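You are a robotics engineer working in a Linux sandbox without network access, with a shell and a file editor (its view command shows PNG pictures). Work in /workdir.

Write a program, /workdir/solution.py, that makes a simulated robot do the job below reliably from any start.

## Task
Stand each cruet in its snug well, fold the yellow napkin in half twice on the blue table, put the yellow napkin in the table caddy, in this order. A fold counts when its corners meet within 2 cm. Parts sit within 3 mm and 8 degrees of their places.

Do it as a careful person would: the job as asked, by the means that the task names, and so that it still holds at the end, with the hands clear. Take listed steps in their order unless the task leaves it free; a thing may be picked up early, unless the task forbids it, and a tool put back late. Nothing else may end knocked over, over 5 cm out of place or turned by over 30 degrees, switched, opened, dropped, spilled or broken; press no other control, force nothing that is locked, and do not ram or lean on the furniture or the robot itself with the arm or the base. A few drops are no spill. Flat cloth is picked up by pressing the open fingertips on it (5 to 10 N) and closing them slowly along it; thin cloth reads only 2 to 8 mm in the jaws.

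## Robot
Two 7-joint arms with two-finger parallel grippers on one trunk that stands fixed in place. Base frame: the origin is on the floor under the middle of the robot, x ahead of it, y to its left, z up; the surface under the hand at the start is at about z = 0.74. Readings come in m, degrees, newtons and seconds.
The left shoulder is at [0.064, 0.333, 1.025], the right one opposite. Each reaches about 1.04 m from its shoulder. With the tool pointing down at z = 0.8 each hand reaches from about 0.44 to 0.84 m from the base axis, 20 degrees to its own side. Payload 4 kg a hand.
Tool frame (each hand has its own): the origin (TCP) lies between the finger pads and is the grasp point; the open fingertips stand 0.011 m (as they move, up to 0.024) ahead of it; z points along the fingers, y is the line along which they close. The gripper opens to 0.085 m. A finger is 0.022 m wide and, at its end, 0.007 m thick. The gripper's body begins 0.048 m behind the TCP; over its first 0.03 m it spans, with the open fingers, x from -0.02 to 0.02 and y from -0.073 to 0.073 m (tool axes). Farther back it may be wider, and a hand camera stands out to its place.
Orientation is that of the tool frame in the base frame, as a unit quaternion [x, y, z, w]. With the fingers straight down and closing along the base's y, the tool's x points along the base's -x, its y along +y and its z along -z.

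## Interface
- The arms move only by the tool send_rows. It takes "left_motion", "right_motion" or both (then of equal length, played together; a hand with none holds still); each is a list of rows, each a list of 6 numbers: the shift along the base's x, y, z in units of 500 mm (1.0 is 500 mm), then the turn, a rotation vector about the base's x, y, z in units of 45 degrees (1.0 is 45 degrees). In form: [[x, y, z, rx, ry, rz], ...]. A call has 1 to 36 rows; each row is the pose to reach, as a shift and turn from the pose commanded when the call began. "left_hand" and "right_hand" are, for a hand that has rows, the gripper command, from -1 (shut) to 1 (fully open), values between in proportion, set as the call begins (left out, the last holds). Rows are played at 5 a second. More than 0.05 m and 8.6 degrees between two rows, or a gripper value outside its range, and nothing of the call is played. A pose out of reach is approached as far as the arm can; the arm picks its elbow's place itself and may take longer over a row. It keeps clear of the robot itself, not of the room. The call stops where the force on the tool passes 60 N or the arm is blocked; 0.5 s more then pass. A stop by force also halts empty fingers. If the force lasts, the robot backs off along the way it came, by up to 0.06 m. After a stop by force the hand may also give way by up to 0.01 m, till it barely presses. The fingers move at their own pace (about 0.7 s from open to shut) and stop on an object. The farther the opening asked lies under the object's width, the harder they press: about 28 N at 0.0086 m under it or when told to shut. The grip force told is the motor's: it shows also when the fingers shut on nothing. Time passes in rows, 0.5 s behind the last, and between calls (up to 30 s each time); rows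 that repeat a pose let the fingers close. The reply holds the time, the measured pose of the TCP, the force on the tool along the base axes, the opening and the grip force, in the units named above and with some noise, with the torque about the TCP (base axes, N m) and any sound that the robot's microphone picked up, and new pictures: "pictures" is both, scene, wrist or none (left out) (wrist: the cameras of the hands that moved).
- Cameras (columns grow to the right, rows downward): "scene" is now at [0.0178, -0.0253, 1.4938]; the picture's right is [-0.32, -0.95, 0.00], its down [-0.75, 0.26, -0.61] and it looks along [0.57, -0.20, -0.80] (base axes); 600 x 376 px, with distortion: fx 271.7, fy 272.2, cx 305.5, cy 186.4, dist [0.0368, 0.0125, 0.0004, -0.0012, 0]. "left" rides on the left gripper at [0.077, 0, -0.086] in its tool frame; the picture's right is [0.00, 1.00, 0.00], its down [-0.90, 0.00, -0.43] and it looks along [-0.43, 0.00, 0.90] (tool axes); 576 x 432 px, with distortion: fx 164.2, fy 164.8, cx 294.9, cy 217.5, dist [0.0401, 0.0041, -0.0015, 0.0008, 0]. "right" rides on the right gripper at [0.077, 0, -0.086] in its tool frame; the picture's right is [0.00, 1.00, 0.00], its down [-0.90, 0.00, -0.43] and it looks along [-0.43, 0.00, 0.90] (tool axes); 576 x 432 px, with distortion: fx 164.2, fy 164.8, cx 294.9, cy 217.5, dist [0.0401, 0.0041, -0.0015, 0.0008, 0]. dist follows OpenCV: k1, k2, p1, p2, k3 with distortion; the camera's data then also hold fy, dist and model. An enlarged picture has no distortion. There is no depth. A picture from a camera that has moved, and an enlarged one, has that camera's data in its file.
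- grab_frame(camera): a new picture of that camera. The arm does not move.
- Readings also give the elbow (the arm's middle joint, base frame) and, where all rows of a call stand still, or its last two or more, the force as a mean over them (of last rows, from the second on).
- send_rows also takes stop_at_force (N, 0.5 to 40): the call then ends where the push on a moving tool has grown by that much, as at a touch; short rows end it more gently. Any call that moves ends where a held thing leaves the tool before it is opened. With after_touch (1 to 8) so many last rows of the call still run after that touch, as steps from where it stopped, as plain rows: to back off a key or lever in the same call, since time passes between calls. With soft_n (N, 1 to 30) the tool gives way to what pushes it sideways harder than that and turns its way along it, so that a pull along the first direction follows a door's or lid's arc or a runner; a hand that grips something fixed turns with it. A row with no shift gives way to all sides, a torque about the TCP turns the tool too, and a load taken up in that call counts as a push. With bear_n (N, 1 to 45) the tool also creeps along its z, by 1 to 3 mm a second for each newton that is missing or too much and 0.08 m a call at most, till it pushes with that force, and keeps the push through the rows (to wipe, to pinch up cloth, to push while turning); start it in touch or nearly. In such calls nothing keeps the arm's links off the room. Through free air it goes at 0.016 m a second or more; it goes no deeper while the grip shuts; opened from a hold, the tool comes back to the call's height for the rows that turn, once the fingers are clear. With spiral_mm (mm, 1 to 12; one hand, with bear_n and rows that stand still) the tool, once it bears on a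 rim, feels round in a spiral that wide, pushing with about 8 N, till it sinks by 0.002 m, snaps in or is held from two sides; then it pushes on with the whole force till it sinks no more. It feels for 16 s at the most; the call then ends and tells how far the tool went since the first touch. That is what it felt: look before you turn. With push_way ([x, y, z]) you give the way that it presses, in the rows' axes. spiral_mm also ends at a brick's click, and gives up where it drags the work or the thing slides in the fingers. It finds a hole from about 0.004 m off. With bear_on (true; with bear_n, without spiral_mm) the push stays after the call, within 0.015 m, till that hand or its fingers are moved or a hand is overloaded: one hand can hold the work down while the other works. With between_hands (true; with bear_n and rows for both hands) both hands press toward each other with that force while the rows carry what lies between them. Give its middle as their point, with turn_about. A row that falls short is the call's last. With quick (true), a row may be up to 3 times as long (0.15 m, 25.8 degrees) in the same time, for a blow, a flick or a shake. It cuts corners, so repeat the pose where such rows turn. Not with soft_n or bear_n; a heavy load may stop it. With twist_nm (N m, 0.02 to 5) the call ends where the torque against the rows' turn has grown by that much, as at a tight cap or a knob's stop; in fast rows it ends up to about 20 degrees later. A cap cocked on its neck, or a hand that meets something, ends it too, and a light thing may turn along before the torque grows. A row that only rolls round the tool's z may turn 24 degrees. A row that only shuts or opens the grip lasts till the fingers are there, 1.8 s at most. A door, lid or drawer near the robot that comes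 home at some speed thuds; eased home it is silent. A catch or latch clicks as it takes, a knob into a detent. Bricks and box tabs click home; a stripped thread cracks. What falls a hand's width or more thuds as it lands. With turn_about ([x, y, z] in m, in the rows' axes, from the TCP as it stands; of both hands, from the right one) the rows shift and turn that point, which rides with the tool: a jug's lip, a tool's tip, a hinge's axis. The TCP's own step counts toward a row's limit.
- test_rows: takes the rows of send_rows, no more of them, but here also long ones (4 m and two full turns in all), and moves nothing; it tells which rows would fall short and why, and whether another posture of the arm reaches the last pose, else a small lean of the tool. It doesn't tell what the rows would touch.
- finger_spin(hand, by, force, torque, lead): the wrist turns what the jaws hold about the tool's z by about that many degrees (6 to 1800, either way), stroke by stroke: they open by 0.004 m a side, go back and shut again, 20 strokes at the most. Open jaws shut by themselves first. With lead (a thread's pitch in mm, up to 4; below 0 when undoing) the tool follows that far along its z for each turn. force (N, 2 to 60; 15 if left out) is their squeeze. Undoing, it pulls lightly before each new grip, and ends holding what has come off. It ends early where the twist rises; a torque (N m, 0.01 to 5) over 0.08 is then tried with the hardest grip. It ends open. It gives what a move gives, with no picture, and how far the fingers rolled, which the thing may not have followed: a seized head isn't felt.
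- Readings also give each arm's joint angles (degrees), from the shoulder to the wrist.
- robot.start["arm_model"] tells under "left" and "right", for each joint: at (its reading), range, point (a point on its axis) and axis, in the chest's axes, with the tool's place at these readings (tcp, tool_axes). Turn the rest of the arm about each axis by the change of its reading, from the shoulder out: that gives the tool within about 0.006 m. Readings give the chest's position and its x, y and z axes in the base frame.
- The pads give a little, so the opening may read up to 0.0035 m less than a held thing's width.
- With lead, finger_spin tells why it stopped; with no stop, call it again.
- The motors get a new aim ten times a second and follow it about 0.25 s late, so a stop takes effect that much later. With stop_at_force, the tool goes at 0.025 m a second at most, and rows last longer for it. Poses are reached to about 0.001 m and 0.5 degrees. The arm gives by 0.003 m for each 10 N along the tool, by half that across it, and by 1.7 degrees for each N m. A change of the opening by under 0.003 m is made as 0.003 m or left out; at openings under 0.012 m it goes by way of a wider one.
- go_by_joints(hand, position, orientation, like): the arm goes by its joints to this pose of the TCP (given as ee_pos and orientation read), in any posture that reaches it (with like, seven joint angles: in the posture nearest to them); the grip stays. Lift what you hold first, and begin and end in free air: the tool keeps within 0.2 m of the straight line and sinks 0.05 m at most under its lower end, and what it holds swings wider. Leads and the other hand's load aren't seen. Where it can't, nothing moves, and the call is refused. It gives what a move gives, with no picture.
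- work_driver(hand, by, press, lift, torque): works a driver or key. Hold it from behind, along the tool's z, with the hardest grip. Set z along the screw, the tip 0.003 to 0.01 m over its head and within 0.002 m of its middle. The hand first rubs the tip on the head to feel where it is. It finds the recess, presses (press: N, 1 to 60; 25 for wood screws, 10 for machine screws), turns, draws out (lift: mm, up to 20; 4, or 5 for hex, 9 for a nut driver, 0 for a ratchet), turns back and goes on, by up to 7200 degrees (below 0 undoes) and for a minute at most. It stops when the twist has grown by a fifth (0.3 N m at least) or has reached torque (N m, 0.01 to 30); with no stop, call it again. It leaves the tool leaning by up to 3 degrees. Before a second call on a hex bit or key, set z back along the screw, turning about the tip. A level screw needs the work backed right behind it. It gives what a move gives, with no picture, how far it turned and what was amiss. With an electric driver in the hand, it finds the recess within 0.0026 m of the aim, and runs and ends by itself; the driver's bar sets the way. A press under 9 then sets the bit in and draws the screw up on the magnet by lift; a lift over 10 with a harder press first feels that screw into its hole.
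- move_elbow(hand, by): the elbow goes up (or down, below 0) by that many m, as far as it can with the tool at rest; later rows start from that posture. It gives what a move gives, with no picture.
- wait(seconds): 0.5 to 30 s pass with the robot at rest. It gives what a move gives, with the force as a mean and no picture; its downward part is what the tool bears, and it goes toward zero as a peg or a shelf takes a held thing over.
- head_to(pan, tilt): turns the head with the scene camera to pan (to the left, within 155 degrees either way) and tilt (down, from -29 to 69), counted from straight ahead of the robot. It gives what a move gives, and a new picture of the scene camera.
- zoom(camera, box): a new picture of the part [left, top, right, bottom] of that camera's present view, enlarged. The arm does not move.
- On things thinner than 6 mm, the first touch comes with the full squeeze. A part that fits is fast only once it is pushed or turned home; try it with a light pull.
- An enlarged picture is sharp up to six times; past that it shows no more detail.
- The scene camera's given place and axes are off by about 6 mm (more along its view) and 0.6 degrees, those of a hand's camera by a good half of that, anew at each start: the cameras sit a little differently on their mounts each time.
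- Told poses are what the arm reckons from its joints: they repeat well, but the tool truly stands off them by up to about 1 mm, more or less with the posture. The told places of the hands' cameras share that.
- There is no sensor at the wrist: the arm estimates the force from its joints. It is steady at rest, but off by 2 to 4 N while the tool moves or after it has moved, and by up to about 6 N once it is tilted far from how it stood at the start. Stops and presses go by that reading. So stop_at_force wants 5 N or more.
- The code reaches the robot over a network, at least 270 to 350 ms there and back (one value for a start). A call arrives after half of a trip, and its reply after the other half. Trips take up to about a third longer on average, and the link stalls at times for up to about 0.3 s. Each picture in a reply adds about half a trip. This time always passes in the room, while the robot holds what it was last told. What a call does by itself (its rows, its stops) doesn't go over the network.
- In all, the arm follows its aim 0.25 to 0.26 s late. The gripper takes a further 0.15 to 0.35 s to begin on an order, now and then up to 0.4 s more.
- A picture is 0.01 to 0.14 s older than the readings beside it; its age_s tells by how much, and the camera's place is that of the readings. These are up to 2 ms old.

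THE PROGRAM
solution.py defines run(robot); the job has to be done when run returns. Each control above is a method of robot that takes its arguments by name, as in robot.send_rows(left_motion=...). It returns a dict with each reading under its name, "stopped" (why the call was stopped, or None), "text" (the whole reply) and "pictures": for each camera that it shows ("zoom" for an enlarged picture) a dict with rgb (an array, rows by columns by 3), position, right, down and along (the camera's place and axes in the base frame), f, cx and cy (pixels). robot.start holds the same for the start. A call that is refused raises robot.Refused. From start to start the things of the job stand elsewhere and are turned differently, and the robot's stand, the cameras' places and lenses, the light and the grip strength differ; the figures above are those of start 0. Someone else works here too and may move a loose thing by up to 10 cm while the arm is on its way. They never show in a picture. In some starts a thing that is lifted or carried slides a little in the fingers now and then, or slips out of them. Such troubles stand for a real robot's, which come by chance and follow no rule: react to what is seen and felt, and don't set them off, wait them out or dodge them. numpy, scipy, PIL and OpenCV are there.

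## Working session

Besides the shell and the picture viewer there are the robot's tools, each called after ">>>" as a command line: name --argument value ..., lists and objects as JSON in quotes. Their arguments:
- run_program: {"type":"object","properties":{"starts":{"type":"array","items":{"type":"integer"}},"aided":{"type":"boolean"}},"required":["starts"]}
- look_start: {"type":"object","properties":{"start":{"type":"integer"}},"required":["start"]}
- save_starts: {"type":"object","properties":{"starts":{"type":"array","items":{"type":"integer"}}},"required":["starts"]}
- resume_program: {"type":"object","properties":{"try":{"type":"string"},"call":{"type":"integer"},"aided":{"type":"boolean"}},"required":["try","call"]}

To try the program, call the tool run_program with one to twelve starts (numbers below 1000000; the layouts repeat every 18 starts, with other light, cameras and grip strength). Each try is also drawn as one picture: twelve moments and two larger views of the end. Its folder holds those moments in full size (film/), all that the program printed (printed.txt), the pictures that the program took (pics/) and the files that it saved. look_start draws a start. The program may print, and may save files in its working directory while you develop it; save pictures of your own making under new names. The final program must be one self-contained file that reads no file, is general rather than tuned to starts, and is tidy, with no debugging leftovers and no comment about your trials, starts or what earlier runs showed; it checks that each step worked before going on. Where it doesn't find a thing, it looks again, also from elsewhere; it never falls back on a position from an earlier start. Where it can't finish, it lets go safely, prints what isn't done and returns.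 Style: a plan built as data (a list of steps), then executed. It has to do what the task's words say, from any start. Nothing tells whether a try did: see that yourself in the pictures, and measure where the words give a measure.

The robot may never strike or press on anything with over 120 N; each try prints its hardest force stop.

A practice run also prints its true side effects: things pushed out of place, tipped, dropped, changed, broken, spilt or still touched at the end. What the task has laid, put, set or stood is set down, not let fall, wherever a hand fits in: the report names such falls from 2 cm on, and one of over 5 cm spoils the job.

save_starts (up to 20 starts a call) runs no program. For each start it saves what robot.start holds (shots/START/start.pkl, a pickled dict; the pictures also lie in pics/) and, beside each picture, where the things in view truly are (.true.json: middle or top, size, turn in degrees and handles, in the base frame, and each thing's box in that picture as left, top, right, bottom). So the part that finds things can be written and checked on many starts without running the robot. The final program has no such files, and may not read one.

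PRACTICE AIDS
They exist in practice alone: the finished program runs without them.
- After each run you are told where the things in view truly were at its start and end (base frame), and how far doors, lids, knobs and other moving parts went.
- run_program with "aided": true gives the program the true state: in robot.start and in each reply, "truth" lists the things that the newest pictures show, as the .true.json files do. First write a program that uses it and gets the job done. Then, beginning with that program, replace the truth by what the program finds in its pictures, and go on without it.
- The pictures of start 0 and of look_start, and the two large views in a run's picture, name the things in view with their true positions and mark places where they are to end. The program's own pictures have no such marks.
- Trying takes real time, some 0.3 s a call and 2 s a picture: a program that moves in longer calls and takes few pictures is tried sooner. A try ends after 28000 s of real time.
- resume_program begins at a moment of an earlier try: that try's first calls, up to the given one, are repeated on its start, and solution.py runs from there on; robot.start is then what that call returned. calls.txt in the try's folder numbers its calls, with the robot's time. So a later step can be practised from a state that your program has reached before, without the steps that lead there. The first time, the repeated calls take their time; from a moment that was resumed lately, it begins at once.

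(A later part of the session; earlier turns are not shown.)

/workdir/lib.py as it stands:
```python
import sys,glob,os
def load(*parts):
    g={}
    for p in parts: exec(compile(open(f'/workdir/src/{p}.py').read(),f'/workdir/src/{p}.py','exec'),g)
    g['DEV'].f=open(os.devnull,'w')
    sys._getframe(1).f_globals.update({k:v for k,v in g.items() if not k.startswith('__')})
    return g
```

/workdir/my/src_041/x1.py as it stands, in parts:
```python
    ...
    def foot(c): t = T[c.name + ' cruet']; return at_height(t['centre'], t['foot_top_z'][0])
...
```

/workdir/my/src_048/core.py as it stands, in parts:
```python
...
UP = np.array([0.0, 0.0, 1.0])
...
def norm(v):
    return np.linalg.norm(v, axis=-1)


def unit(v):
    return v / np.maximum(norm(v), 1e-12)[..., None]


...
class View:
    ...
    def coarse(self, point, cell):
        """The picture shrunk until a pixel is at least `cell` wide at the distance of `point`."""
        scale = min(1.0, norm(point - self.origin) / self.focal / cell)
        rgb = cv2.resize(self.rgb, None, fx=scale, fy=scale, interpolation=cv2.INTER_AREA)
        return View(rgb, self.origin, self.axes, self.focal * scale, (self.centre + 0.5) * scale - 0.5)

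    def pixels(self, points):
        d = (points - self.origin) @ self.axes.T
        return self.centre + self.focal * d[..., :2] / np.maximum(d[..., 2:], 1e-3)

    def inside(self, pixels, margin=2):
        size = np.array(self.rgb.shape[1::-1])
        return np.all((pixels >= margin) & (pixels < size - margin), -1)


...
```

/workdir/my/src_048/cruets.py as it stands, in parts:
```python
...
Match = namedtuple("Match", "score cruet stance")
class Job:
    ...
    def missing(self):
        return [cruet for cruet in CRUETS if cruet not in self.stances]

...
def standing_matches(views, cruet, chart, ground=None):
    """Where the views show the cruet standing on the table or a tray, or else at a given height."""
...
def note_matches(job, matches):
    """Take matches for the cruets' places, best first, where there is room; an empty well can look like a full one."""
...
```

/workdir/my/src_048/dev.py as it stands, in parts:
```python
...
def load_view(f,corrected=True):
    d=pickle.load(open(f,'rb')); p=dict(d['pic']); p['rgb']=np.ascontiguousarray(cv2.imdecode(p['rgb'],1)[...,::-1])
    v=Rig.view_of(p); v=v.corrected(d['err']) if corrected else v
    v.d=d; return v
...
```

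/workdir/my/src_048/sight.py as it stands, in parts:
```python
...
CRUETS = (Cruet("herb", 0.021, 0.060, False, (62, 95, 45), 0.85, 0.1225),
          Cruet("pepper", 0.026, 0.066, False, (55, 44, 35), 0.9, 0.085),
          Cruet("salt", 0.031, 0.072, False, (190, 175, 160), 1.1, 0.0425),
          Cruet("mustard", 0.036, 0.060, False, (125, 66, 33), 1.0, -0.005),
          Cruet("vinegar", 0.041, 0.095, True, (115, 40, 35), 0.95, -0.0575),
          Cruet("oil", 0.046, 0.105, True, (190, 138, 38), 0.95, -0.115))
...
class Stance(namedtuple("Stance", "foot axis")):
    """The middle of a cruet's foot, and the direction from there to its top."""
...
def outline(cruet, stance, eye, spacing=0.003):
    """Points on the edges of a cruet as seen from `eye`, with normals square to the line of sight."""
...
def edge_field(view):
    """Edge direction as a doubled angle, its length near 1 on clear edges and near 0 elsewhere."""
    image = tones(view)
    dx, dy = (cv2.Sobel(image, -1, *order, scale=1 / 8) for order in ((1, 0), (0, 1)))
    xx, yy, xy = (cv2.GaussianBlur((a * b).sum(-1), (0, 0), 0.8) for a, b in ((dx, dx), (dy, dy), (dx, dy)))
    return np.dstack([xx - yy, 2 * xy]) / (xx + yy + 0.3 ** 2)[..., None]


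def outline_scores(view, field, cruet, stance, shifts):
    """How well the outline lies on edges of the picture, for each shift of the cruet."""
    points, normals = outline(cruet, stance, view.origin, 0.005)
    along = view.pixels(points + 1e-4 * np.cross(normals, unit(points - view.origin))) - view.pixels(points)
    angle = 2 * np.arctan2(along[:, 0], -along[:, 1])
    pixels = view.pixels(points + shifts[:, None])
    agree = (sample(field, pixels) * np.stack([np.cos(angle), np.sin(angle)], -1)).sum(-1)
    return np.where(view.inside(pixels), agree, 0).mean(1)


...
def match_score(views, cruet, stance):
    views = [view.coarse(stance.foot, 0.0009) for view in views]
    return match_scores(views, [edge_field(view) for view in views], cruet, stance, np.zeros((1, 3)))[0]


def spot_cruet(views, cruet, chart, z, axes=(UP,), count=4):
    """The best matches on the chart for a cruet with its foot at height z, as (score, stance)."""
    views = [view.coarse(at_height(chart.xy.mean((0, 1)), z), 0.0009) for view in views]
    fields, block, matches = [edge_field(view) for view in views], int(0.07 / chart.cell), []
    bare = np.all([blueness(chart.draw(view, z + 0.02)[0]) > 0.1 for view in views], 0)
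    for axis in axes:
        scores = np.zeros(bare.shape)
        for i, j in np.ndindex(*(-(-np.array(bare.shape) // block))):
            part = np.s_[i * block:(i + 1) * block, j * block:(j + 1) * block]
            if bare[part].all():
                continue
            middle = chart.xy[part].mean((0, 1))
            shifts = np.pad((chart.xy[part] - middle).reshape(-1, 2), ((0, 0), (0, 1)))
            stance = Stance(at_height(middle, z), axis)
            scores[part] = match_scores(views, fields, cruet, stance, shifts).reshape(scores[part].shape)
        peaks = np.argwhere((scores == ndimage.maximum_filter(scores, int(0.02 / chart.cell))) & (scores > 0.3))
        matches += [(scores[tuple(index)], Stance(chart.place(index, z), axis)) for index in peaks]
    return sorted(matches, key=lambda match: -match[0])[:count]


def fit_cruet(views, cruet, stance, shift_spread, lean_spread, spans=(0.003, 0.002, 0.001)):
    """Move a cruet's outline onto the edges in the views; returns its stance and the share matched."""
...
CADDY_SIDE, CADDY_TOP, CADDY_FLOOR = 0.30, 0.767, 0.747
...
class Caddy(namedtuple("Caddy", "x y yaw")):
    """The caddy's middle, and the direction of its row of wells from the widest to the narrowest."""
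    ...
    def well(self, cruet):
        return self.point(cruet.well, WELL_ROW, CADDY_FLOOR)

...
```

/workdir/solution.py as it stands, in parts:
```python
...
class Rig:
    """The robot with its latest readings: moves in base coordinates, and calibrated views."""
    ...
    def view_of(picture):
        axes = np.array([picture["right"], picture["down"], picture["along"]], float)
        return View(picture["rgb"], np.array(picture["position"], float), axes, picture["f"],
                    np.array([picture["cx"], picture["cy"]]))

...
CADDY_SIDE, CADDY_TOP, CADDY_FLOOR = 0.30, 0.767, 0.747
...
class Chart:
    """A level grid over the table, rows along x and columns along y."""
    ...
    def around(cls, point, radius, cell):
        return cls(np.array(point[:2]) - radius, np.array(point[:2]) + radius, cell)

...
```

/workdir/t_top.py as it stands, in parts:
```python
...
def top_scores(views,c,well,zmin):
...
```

```bash
cd /workdir; cat > t_top2.py <<'E'
from lib import *
g=load('core','dev','sight','seen','cruets')
exec(open('t_top.py').read().split('rows=[]')[0].split('\n',2)[2])
rows=[]
for d in sorted(glob.glob('runs/03[7-9]_*')+glob.glob('runs/04[0-6]_*')):
    for f in sorted(glob.glob(d+'/v*_stood.pkl')):
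        v=load_view(f); T={t['name']:t for t in v.d['truth'] or [] if 'centre' in t}
        if 'table caddy' not in T: continue
        c=T['table caddy']; cad=Caddy(*c['centre'][:2],c['yaw'])
        for cr in CRUETS:
            w=cad.well(cr)
            if not v.inside(v.pixels(w+np.array([[0,0,0],[0,0,cr.height]])),80).all(): continue
            t=T.get(cr.name+' cruet'); dist=norm(np.array(t['centre'])-w-UP*cr.height/2) if t else 1
            own=cr.name in f
            if dist<0.005 and not own: continue
            s=top_scores([v],cr,w,CADDY_FLOOR+cr.height-(0.045 if cr.necked else 0.02))
            rows.append((cr.name,dist<0.005,s.max(),f))
for cr in CRUETS:
    for seated in (True,False):
        a=np.array([r[2] for r in rows if r[0]==cr.name and r[1]==seated])
        if len(a): print(cr.name.ljust(8),'seated' if seated else 'empty ',len(a),np.percentile(a,(0,5,50,95,100)).round(2))
E
ls runs/044_start430 | sed 's/v[0-9]*_//' | sort | uniq -c | sort -rn | head -20 | tr '\n' ' '; time python t_top2.py | head -30; python - <<'E'
import pickle
for r in pickle.load(open('/workdir/my/top.pkl','rb')):
    if not r[1] and r[2]>0.33: print(r)
E
```

```text
     15 survey.pkl       8 wells.pkl       4 salt_open.pkl       4 salt_near.pkl       3 vinegar_open.pkl       3 vinegar_near.pkl       3 vinegar_held.pkl       3 table.pkl       3 salt_held.pkl       2 vinegar_hover.pkl       2 salt_hover.pkl       2 salt_fallen.pkl       2 herb_open.pkl       2 herb_near.pkl       2 herb_hover.pkl       2 herb_held.pkl       1 vinegar_well.pkl       1 vinegar_stood.pkl       1 vinegar_slide.pkl       1 vinegar_fallen.pkl herb     seated 30 [0.48 0.53 0.74 0.82 0.85]
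pepper   seated 29 [0.7  0.71 0.86 0.9  0.9 ]
pepper   empty  24 [0.02 0.04 0.08 0.18 0.22]
salt     seated 28 [0.77 0.79 0.89 0.9  0.9 ]
salt     empty  6 [-0.2  -0.15  0.06  0.21  0.23]
mustard  seated 28 [0.61 0.68 0.83 0.87 0.89]
mustard  empty  1 [0.2 0.2 0.2 0.2 0.2]
vinegar  seated 28 [0.27 0.31 0.48 0.62 0.66]
vinegar  empty  1 [-0.35 -0.35 -0.35 -0.35 -0.35]
oil      seated 24 [0.66 0.72 0.85 0.89 0.9 ]
('mustard', np.False_, np.float64(0.4907152158644857), np.float64(0.21008172331857541), np.float64(0.638927588969013), 'runs/038_start382', 6, np.float64(0.6781076581207561))
('mustard', np.False_, np.float64(0.5423047352755094), np.float64(0.18058983668572817), np.float64(0.7154965056989909), 'runs/038_start390', 6, np.float64(0.6034707630124816))
('pepper', np.False_, np.float64(0.3500186750621927), np.float64(0.056181843881358544), np.float64(0.7704554394296751), 'runs/043_start420', 1, np.float64(0.13182976258509005))
('pepper', np.False_, np.float64(0.3322762204120154), np.float64(0.02554764435609509), np.float64(0.6975178352096592), 'runs/043_start420', 3, np.float64(0.13182976258509005))
real	0m6.126s
user	0m5.350s
sys	0m0.522s
```

```bash
cd /workdir; grep -n "outline_scores" src/{core,dev,sight,seen,cruets,cloth,main}.py; grep -n "def note_matches" -A 34 src/seen.py; grep -n "last_seen" src/{seen,cruets}.py
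```

```text
src/sight.py:105:def outline_scores(view, field, cruet, stance, shifts):
src/sight.py:180:    outlines = [outline_scores(view, field, cruet, stance, shifts) for view, field in zip(views, fields)]
src/cruets.py:19:        self.last_seen = None
src/cruets.py:181:        expected = job.last_seen is not None and norm((job.last_seen - middle)[:2]) < 0.03
src/cruets.py:222:    if job.last_seen is not None:
src/cruets.py:223:        yield job.last_seen, True
src/cruets.py:225:    yield hint, job.last_seen is not None
src/cruets.py:227:    for spot in sorted(spots, key=lambda spot: norm(spot - (hint if job.last_seen is None else job.last_seen))):
src/cruets.py:233:    if job.missing() and job.last_seen is not None:
src/cruets.py:397:    job.held, job.last_seen = None, spot
```

```bash
cd /workdir; cat > t_ends.py <<'E'
import sys,glob,json,os,cv2,numpy as np
ims=[]
for d in sorted(glob.glob(f'runs/{sys.argv[1]}_start*')):
    f=sorted(glob.glob(d+'/pics/*_zoom.png'))[-1]
    im=cv2.imread(f); im=cv2.resize(im,(480,360),interpolation=cv2.INTER_AREA); cv2.putText(im,d[-3:],(4,20),0,0.7,(0,255,0),2); ims.append(im)
while len(ims)%3: ims.append(np.zeros_like(ims[0]))
cv2.imwrite('my/a.png',np.vstack([np.hstack(ims[i:i+3]) for i in range(0,len(ims),3)]))
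E
python t_ends.py 048
```

```text
(no output)
```

View /workdir/my/a.png

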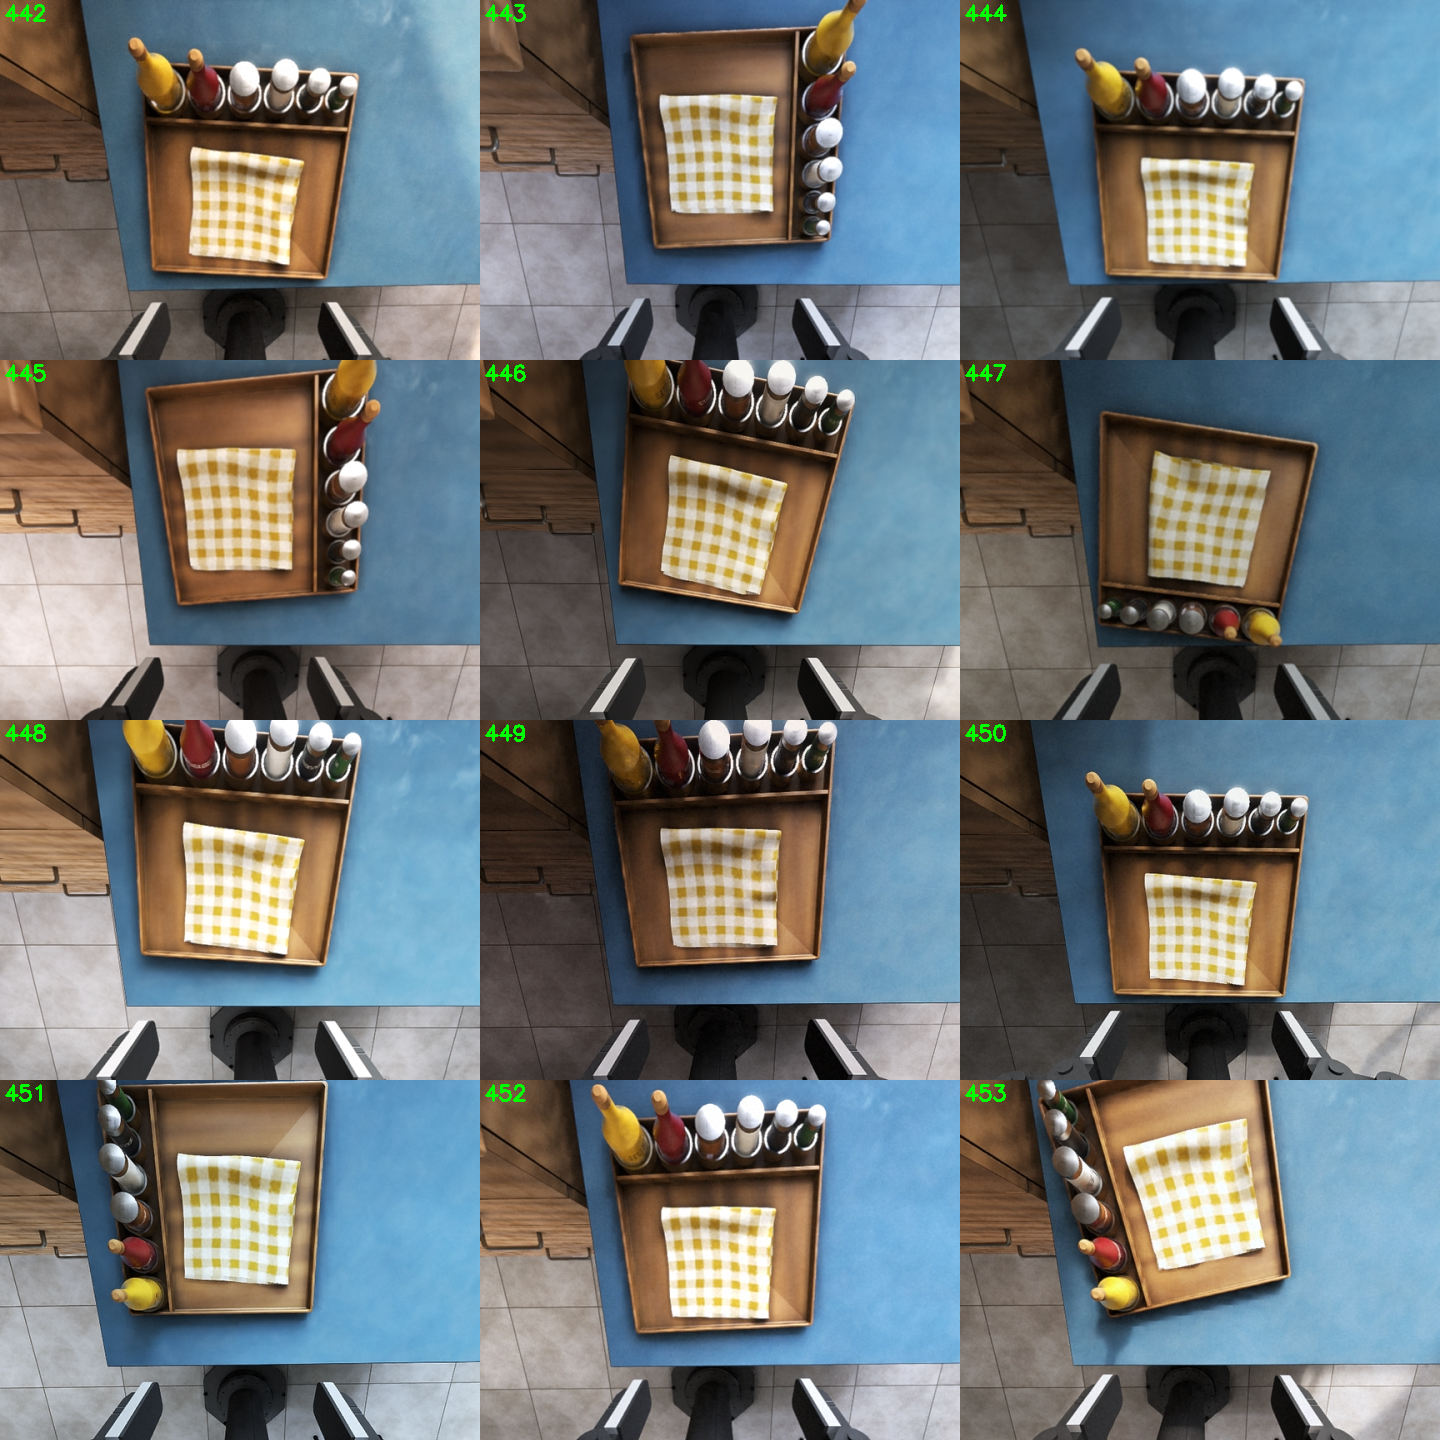

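```bash
cd /workdir; python - <<'E'
s=open('src/sight.py').read()
old=s[s.index('def outline_scores('):s.index('    along = view.pixels(points + 1e-4 * np.cross(normals, unit(points - view.origin))) - view.pixels(points)\n    angle = 2')]
new='''def edge_scores(view, field, points, normals, shifts):
    """How well an outline lies on edges of the picture, for each shift of it."""
'''
print(old)
s=s.replace(old,new)
s=s.replace('''    outlines = [outline_scores(view, field, cruet, stance, shifts) for view, field in zip(views, fields)]
''','''    outlines = [edge_scores(view, field, *outline(cruet, stance, view.origin, 0.005), shifts)
                for view, field in zip(views, fields)]
''')
s=s.replace('''def spot_cruet(views''','''def shows_top(views, cruet, foot):
    """Whether every view shows the top of a cruet that stands at `foot`, whatever hides the rest of it."""
    shifts, scores = 0.001 * np.array(list(product(range(-4, 5), range(-4, 5), [0]))), []
    for view in (view.coarse(foot, 0.0009) for view in views):
        points, normals = outline(cruet, Stance(foot, UP), view.origin, 0.002)
        top = points[:, 2] > foot[2] + cruet.height - (0.045 if cruet.necked else 0.02)
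        scores.append(edge_scores(view, edge_field(view), points[top], normals[top], shifts))
    return np.min(scores, 0).max() > 0.42


def spot_cruet(views''',1)
open('src/sight.py','w').write(s)
E
sed -n 174,208p src/cruets.py
```

```text
def outline_scores(view, field, cruet, stance, shifts):
    """How well the outline lies on edges of the picture, for each shift of the cruet."""
    points, normals = outline(cruet, stance, view.origin, 0.005)



def note_matches(job, matches):
    """Take matches for the cruets' places, best first, where there is room; an empty well can look like a full one."""
    for score, cruet, stance in sorted(matches, key=lambda match: -match.score):
        middle, posts = stance.point(cruet.height / 2), job.posts()
        off_well = norm(stance.foot - job.caddy.well(cruet)) if stance.upright() else np.inf
        expected = job.last_seen is not None and norm((job.last_seen - middle)[:2]) < 0.03
        if not (off_well < 0.005 and expected or off_well < 0.035 and score > 0.85):
            posts = np.vstack([posts, job.caddy.walls()])
        crowded = np.any(norm(posts[:, :2] - middle[:2]) < posts[:, 2] + cruet.diameter / 4)
        DEV.log("match", cruet.name, round(score, 2), stance, crowded, DEV.off(cruet, stance))  #dbg
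        if cruet not in job.stances and not crowded and job.on_table(middle) > -0.04:
            job.stances[cruet] = stance
            if off_well < 0.005:
                job.seated.add(cruet)


def survey(job, spot, fallen):
    """Look at a spot from three sides with the right hand, and note which missing cruets stand or have fallen there."""
    rig, spot, views = job.rig, at_height(spot, 0.77), []
    for turn, tilt in ((-40, 28), (0, 15), (40, 28)):
        yaw = rig.arms["right"].bearing(spot) + turn
        rig.swing("right", viewpoint(spot + heading(yaw) * 0.03, 0.36, yaw, tilt))
        DEV.tag = "survey"  #dbg
        views.append(rig.look("right", spot, 0.22))
    chart = Chart.around(spot, 0.23, 0.002)
    matches = [match for cruet in job.missing() for match in standing_matches(views, cruet, chart)]
    note_matches(job, [match for match in matches if match.score > 0.9])
    for cruet in job.missing() if fallen else []:
        matches += standing_matches(views, cruet, Chart.around(job.caddy.well(cruet), 0.03, 0.002), CADDY_TOP)
        matches += lying_matches(views, cruet, spot)
    note_matches(job, matches)
```

```bash
cd /workdir; python - <<'E'
s=open('src/cruets.py').read()
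s=s.replace('''        expected = job.last_seen is not None and norm((job.last_seen - middle)[:2]) < 0.03
        if not (off_well < 0.005 and expected or off_well < 0.035 and score > 0.85):
''','''        if off_well > 0.035 or score < (0.95 if off_well < 0.005 else 0.85):
''')
s=s.replace('''    matches = [match for cruet in job.missing() for match in standing_matches(views, cruet, chart)]
    note_matches(job, [match''','''    wells = {cruet: job.caddy.well(cruet) for cruet in job.missing()}
    matches = [Match(np.inf, cruet, Stance(well, UP)) for cruet, well in wells.items() if shows_top(views, cruet, well)]
    matches += [match for cruet in job.missing() for match in standing_matches(views, cruet, chart)]
    note_matches(job, [match''')
s=s.replace('''standing_matches(views, cruet, Chart.around(job.caddy.well(cruet), 0.03, 0.002), CADDY_TOP)''','''standing_matches(views, cruet, Chart.around(wells[cruet], 0.03, 0.002), CADDY_TOP)''')
open('src/cruets.py','w').write(s)
E
python mk.py core sight seen cruets cloth main --final; awk 'length>120' solution.py | head; python t_unused.py; diff my/final_048.py solution.py | head -70
cat > t_top3.py <<'E'
import json,cv2,numpy as np
g={}; exec(open('solution.py').read(), g); globals().update({k:v for k,v in g.items() if not k.startswith('__')})
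def V(run,n):
    d=json.load(open(f'runs/{run}/pics/{n:03d}_zoom.json')); d['rgb']=cv2.imread(f'runs/{run}/pics/{n:03d}_zoom.png')[...,::-1].copy()
    return Rig.view_of(d)
cad=Caddy(0.608,-0.022,-92.5)
for ns in ((115,117,119),(124,126,129),(132,134,136),(177,179,181),(237,239,241),(295,297,299),(352,354,356),(408,410,412),(44,46,49)):
    vs=[V('048_start444',n) for n in ns]
    print(ns,[c.name for c in CRUETS if shows_top(vs,c,cad.well(c))])
E
python t_top3.py; timeout 500 python t_surv.py '044_start43[0-3]' '[0,1,2]' 2>&1 | head -30
```

```text
unused ['__init__']
attrs []
420,422c420,421
< def outline_scores(view, field, cruet, stance, shifts):
<     """How well the outline lies on edges of the picture, for each shift of the cruet."""
<     points, normals = outline(cruet, stance, view.origin, 0.005)
---
> def edge_scores(view, field, points, normals, shifts):
>     """How well an outline lies on edges of the picture, for each shift of it."""
495c494,495
<     outlines = [outline_scores(view, field, cruet, stance, shifts) for view, field in zip(views, fields)]
---
>     outlines = [edge_scores(view, field, *outline(cruet, stance, view.origin, 0.005), shifts)
>                 for view, field in zip(views, fields)]
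503a504,513
> def shows_top(views, cruet, foot):
>     """Whether every view shows the top of a cruet that stands at `foot`, whatever hides the rest of it."""
>     shifts, scores = 0.001 * np.array(list(product(range(-4, 5), range(-4, 5), [0]))), []
>     for view in (view.coarse(foot, 0.0009) for view in views):
>         points, normals = outline(cruet, Stance(foot, UP), view.origin, 0.002)
>         top = points[:, 2] > foot[2] + cruet.height - (0.045 if cruet.necked else 0.02)
>         scores.append(edge_scores(view, edge_field(view), points[top], normals[top], shifts))
>     return np.min(scores, 0).max() > 0.42
> 
> 
1015,1016c1025
<         expected = job.last_seen is not None and norm((job.last_seen - middle)[:2]) < 0.03
<         if not (off_well < 0.005 and expected or off_well < 0.035 and score > 0.85):
---
>         if off_well > 0.035 or score < (0.95 if off_well < 0.005 else 0.85):
1033c1042,1044
<     matches = [match for cruet in job.missing() for match in standing_matches(views, cruet, chart)]
---
>     wells = {cruet: job.caddy.well(cruet) for cruet in job.missing()}
>     matches = [Match(np.inf, cruet, Stance(well, UP)) for cruet, well in wells.items() if shows_top(views, cruet, well)]
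>     matches += [match for cruet in job.missing() for match in standing_matches(views, cruet, chart)]
1036c1047
<         matches += standing_matches(views, cruet, Chart.around(job.caddy.well(cruet), 0.03, 0.002), CADDY_TOP)
---
>         matches += standing_matches(views, cruet, Chart.around(wells[cruet], 0.03, 0.002), CADDY_TOP)
(115, 117, 119) ['pepper']
(124, 126, 129) []
(132, 134, 136) ['pepper']
(177, 179, 181) ['herb', 'pepper']
(237, 239, 241) ['pepper']
(295, 297, 299) ['herb', 'pepper']
(352, 354, 356) ['herb', 'pepper']
(408, 410, 412) ['herb', 'pepper']
(44, 46, 49) []
044_start430 0 [639, -625] [('salt', 'up', 2), ('oil', 'up', 2), ('mustard', 'up', 1), ('vinegar', 'up', 2), ('pepper', 'up', 2), ('herb', 'up', 1)] 20
044_start430 1 [616, -601] [('salt', 'up', 1), ('oil', 'up', 2), ('pepper', 'up', 1), ('mustard', 'up', 1), ('vinegar', 'up', 2), ('herb', 'up', 1)] 17
044_start430 2 [741, -544] [('oil', 'up', 1), ('mustard', 'up', 2), ('salt', 'LIE', 1)] 55
044_start431 0 [565, -720] [('mustard', 'up', 2), ('oil', 'up', 2), ('pepper', 'up', 1), ('salt', 'up', 2), ('vinegar', 'up', 1), ('herb', 'up', 1)] 15
044_start431 1 [584, -603] [('oil', 'up', 2), ('salt', 'up', 2), ('mustard', 'up', 2), ('pepper', 'LIE', 3), ('vinegar', 'up', 1)] 42
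044_start431 2 [609, -577] [('oil', 'up', 2), ('vinegar', 'up', 1), ('mustard', 'LIE', 2)] 61
044_start432 0 [622, -628] [('salt', 'up', 2), ('mustard', 'up', 1), ('pepper', 'up', 2), ('oil', 'up', 1), ('vinegar', 'up', 1), ('herb', 'up', 2)] 13
044_start432 1 [520, -591] [('pepper', 'up', 1), ('salt', 'up', 1), ('mustard', 'up', 1), ('herb', 'LIE', 3)] 58
044_start432 2 [646, -551] [('mustard', 'up', 1), ('oil', 'up', 1), ('vinegar', 'up', 2), ('salt', 'LIE', 3)] 44
044_start433 0 [650, -639] [('mustard', 'up', 3), ('salt', 'up', 2), ('oil', 'up', 4), ('pepper', 'up', 3), ('vinegar', 'up', 2), ('herb', 'up', 2)] 11
044_start433 1 [592, -408] [('mustard', 'up', 1), ('pepper', 'up', 4)] 73
044_start433 2 [627, -569] [('mustard', 'up', 2), ('vinegar', 'up', 1), ('oil', 'up', 3)] 57
```

```bash
cd /workdir; cat > t_top4.py <<'E'
exec(open('t_top3.py').read().split('for ns')[0])
salt=CRUETS[2]; rows=[]
for ns in ((115,117,119),(352,354,356),(408,410,412)):
    vs=[V('048_start444',n) for n in ns]; ims=[]
    res=[]
    for dz in (0,0.005,0.01,0.015):
      for lx,ly in ((0,0),(-0.12,0),(0.12,0),(0,0.12),(0,-0.12)):
        s,sh=fit_cruet(vs,salt,Stance(cad.well(salt)+UP*dz,unit(np.array([lx,ly,1]))),(0.002,0.002,0.004),6,(0.003,0.002,0.001))
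        res.append((round(sh,2),np.round(s.foot*1000,1).tolist(),np.round(np.degrees(s.axis[:2]),1).tolist(),round(match_score(vs,salt,s),2)))
    print(ns,*sorted(res)[::-1][:4],sep='\n   ')
    for v in vs:
        c=v.pixels(cad.well(salt)+UP*0.04); k=4; R=52
        M=np.array([[k,0,-k*(c[0]-R)],[0,k,-k*(c[1]-R)]])
        im=cv2.warpAffine(v.rgb[...,::-1],M,(2*R*k,2*R*k),flags=cv2.INTER_CUBIC)
        for cr in CRUETS[1:3]:
            for p in v.pixels(outline(cr,Stance(cad.well(cr),UP),v.origin,0.003)[0]): cv2.circle(im,tuple((M@np.r_[p,1]).round().astype(int).tolist()),1,(0,0,255),-1)
        ims.append(im)
    rows.append(np.hstack(ims))
cv2.imwrite('my/a.png',np.vstack(rows))
E
python t_top4.py
```

```text
(115, 117, 119)
   (0.79, [720.4, -70.8, 745.1], [1.1, -0.1], np.float64(0.72))
   (0.77, [720.3, -69.9, 747.9], [0.1, -5.7], np.float64(0.64))
   (0.76, [720.2, -71.2, 754.7], [1.1, 0.7], np.float64(0.69))
   (0.74, [720.3, -71.0, 751.9], [1.0, -0.1], np.float64(0.71))
(352, 354, 356)
   (0.77, [721.2, -70.6, 744.5], [0.2, -0.4], np.float64(0.73))
   (0.75, [720.7, -70.9, 752.4], [0.3, -0.1], np.float64(0.71))
   (0.74, [721.2, -71.0, 746.3], [5.1, 2.0], np.float64(0.67))
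   (0.74, [720.7, -70.0, 750.1], [0.6, -5.5], np.float64(0.66))
(408, 410, 412)
   (0.78, [720.2, -70.8, 754.9], [0.9, 0.1], np.float64(0.7))
   (0.77, [720.7, -70.7, 744.4], [0.6, -0.1], np.float64(0.74))
   (0.76, [720.2, -70.6, 751.8], [1.0, -0.1], np.float64(0.72))
   (0.73, [719.4, -69.4, 753.0], [1.7, -6.0], np.float64(0.68))
```

View /workdir/my/a.png

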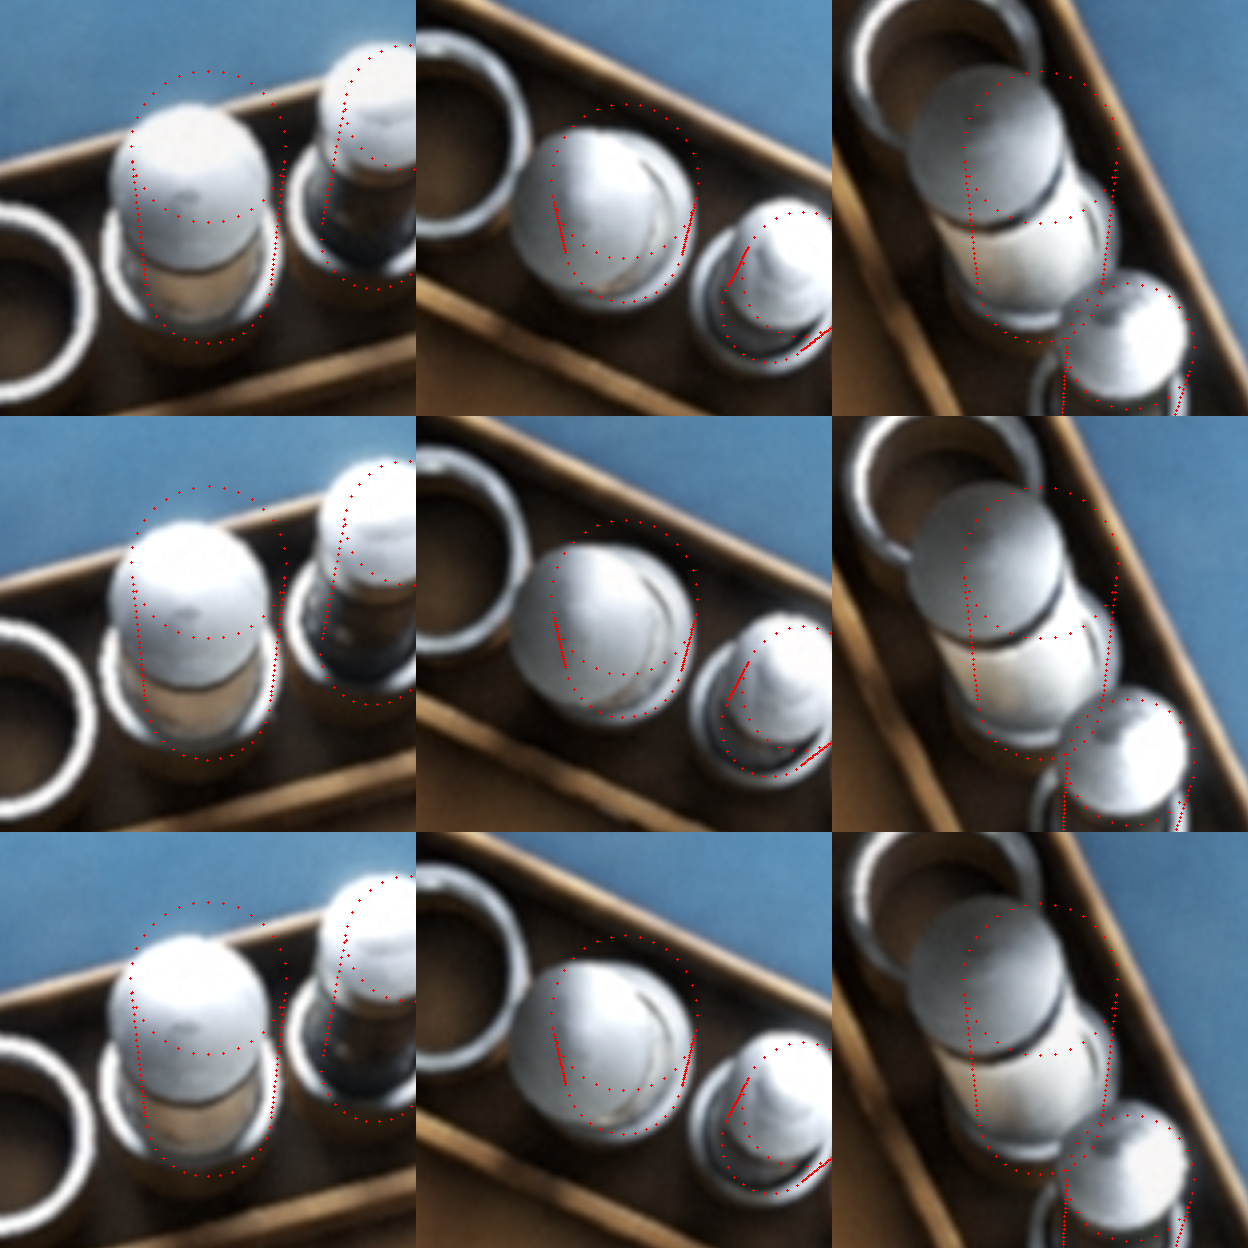

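```bash
cd /workdir; grep -l "not seen in its well" runs/*/printed.txt | tr '\n' ' '; echo; grep -c "" /dev/null; grep -l "spiral_mm" runs/0[2-4]*/log.txt | tr '\n' ' '; echo; ls -d runs/0[2-4]* | wc -l; grep -h "spiral_mm" -A1 runs/0[34]*/log.txt | cut -c1-330 | head -30; head -30 src/x15.py src/x16.py src/x17.py src/x18.py | cut -c1-200
```

```text
runs/014_start29/printed.txt runs/029_start13/printed.txt runs/038_start378/printed.txt runs/038_start384/printed.txt runs/041_start414/printed.txt runs/048_start444/printed.txt 
0
runs/029_start1/log.txt runs/029_start12/log.txt runs/029_start13/log.txt runs/029_start16/log.txt runs/029_start2/log.txt runs/029_start7/log.txt runs/029_start8/log.txt runs/033_start2/log.txt runs/033_start3/log.txt runs/033_start5/log.txt runs/034_start4/log.txt runs/035_start13/log.txt runs/035_start15/log.txt runs/035_start219/log.txt runs/035_start224/log.txt runs/035_start29/log.txt runs/035_start3/log.txt runs/035_start31/log.txt runs/035_start4/log.txt runs/035_start7/log.txt runs/038_start380/log.txt runs/038_start383/log.txt runs/038_start384/log.txt runs/038_start386/log.txt runs/038_start387/log.txt runs/038_start389/log.txt runs/038_start395/log.txt runs/042_start414/log.txt runs/043_start418/log.txt runs/043_start420/log.txt runs/043_start421/log.txt runs/043_start424/log.txt runs/043_start426/log.txt runs/044_start433/log.txt runs/044_start434/log.txt 
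225
83 send_rows t 218.5 {'spiral_mm': 5, 'bear_n': 10, 'push_way': [0, 0, -1]} right [0.7298, -0.1258, 0.795] F [0.6, -0.2, 0.7] gap 0.0256 q [-5, 74, -58, 45, 45, 72, 52] STOP stopped in row 3 (right hand): it sank and bears again, or is held from two sides; the commanded pose is now the measured one
      the right tool went since the first touch: [-0.0019, -0.001, -0.0185]
--
140 send_rows t 352.9 {'spiral_mm': 5, 'bear_n': 10, 'push_way': [0, 0, -1]} right [0.7292, -0.0859, 0.7959] F [-0.6, 0.3, 0.2] gap 0.0304 q [0, 74, -54, 42, 40, 71, 50] STOP stopped in row 3 (right hand): it sank and bears again, or is held from two sides; the commanded pose is now the measured one
      the right tool went since the first touch: [-0.0013, -0.0033, -0.0162]
--
225 send_rows t 573.4 {'spiral_mm': 5, 'bear_n': 10, 'push_way': [0, 0, -1]} right [0.7278, -0.0365, 0.7953] F [0.8, -1.1, 0.6] gap 0.0356 q [6, 76, -55, 37, 43, 72, 46] STOP stopped in row 3 (right hand): it sank and bears again, or is held from two sides; the commanded pose is now the measured one
      the right tool went since the first touch: [-0.0015, -0.002, -0.0182]
--
310 send_rows t 809.8 {'spiral_mm': 5, 'bear_n': 10, 'push_way': [0, 0, -1]} right [0.7198, 0.0133, 0.7947] F [-2.1, -2.7, 8.4] gap 0.0409 q [-2, 82, -72, 47, 48, 62, 50] 
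      the right tool went since the first touch: [-0.0071, -0.0037, -0.0002]
--
330 send_rows t 858.6 {'spiral_mm': 5, 'bear_n': 10, 'push_way': [0, 0, -1]} right [0.7278, 0.063, 0.8144] F [1.4, 2.0, 8.0] gap 0.0461 q [5, 70, -53, 59, 49, 41, 6] 
      the right tool went since the first touch: [0.0071, -0.0081, 0.0005]
--
351 send_rows t 901.3 {'spiral_mm': 5, 'bear_n': 10, 'push_way': [0, 0, -1]} right [0.7281, 0.0775, 0.7948] F [1.5, -0.4, 0.3] gap 0.0455 q [5, 75, -61, 57, 60, 45, 2] STOP stopped in row 3 (right hand): it sank and bears again, or is held from two sides; the commanded pose is now the measured one
      the right tool went since the first touch: [-0.0006, 0.0001, -0.0176]
--
121 send_rows t 292.8 {'spiral_mm': 5, 'bear_n': 10, 'push_way': [0, 0, -1]} right [0.6684, 0.0823, 0.7966] F [0.7, 1.1, 0.0] gap 0.0304 q [19, 68, -44, 53, 50, 59, -28] STOP stopped in row 3 (right hand): it sank and bears again, or is held from two sides; the commanded pose is now the measured one
      the right tool went since the first touch: [-0.0037, -0.0043, 0.0002]
--
116 send_rows t 309.6 {'spiral_mm': 5, 'bear_n': 10, 'push_way': [0, 0, -1]} right [0.7476, -0.124, 0.797] F [-1.4, -2.2, 0.9] gap 0.0256 q [-2, 75, -54, 38, 40, 74, 56] STOP stopped in row 3 (right hand): it sank and bears again, or is held from two sides; the commanded pose is now the measured one
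      the right tool went since the first touch: [-0.0017, -0.0024, -0.0165]
--
194 send_rows t 469.4 {'spiral_mm': 5, 'bear_n': 10, 'push_way': [0, 0, -1]} right [0.743, 0.0204, 0.7951] F [-0.1, 0.8, 1.1] gap 0.0403 q [4, 77, -49, 38, 22, 60, 60] STOP stopped in row 3 (right hand): it sank and bears again, or is held from two sides; the commanded pose is now the measured one
      the right tool went since the first touch: [-0.0001, -0.0011, -0.0176]
--
161 send_rows t 450.8 {'spiral_mm': 5, 'bear_n': 10, 'push_way': [0, 0, -1]} right [0.78, 0.079, 0.7962] F [2.1, -2.0, -1.2] gap 0.0353 q [22, 79, 27, 27, 111, -67, -93] STOP stopped in row 3 (right hand): it sank and bears again, or is held from two sides; the commanded pose is now the measured one
      the right tool went since the first touch: [-0.0011, 0.0025, -0.0056]
--
==> src/x15.py <==
_v = start_no() // 18 % 3
FIRST_FOLD = FIRST_FOLD._replace(skew=(2, 4, 2)[_v], allowance=(-0.008, (0.007, 0.007, 0.004)[_v]))
SECOND_FOLD.grasp.hands["left"] = ((-0.024, -35, 248), (-0.03, -35, 248), (-0.03, -35, 238))[_v]
CORNER_GRASP.hands["left"] = (-0.042, -18, (270, 259, 259)[_v])

==> src/x16.py <==


def fake_seated(job):
    job.stances = {c: None for c in CRUETS}; job.seated = set(CRUETS)
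def build_plan():
    return [Step("table", find_table, (), 2), Step("wells", measure_wells, (), 3), Step("fake", fake_seated, (), 1),
        Step("find the napkin", find_napkin, (), 3), Step("spread", spread_napkin, (0.019,), 1)]
_v = start_no() // 18 % 4
def draw_near(job, napkin):
    c = napkin.near_corners()[0]; along = c[1] - 0.07; x = napkin.near_side(along) + 0.014; y = job.lane + SIDE / 2 - 0.07
    if _v == 0: way = [(x, along), (x, y), (0.055, y)]
    if _v == 1: way = [(x, along), (x + 0.03, (y + along) / 2), (x + 0.02, y), (0.055, y)]
    if _v == 2: way = [(x, along), (0.055, along), (0.055, y)]
    if _v == 3:
        along = c[1] - 0.13; x = napkin.near_side(along) + 0.014; y = job.lane + SIDE / 2 - 0.13
        way = [(x, along), (x, y), (0.04, y)]
    drag(job, {"right": way})

==> src/x17.py <==


def drawn_in_corner(napkin):
    """The corner that a wave has drawn farthest in, and the way from there to where it belongs."""
    points = np.float32(napkin.chart.places[napkin.white])
    box = cv2.boxPoints(cv2.minAreaRect(points))
    nearest = points[norm(points - box[:, None]).argmin(1)]
    worst = norm(box - nearest).argmax()
    return nearest[worst], box[worst] - nearest[worst], box.mean(0)
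def setup(job):
    job.edge = Edge(0.44023, 0.00384, -0.129); job.lane = -0.316; job.caddy = Caddy(0.6977, 0.058, 190.9); job.rig.call('wait', seconds=0.5)
    job.rig.camera_errors["right"] = np.array([0.3219, 0.1362, -8.9976, 2.5331, -0.9609, -0.3689]) / 1000
    job.stances = {c: None for c in CRUETS}; job.seated = set(CRUETS)
    update_caddy(job, view_from_above(job, bay(job)[1])); DEV.log("R", job.caddy)
def smooth(job):
    for k in range(3):
        DEV.tag = "incaddy"
        napkin = Napkin(view_from_above(job, bay(job)[1]), job.edge, bay(job)[1], 0.014)
        corner, way, middle = drawn_in_corner(napkin)
        DEV.log("R corner", mm(corner), mm(way), mm(own(job)), spread(own(job)))
        if norm(way) < 0.019 or k == 2: return
        start = corner + unit(middle - corner) * 0.02
        points = job.edge.point([start, start + way * 1.2], 0.011)
        press_and_lead(job, [{"left": pose} for pose in fingertip_poses(job, "left", points)], 0.0)
def build_plan():
    return [Step("setup", setup, (), 1), Step("smooth", smooth, (), 1)]

==> src/x18.py <==


_S = {'stopped': None, 'time': 0.0, 'left_ee_pos': [0.3754, 0.0257, 1.0594], 'left_orientation': [0.0, 1.0, -0.001, -0.001], 'left_contact_force': [0.0, 0.0, 0.0], 'left_moment': [0.0, 0.0, 0.0], 'lef
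for _p in _S['pictures'].values(): _p['rgb'] = np.zeros(_p['rgb'], np.uint8)
class _R:
    def __init__(s, r): s.r = r; s.start = _S; s.Refused = r.Refused
    def __getattr__(s, n): return getattr(s.r, n)
_run = run
def run(robot): _run(_R(robot))
```

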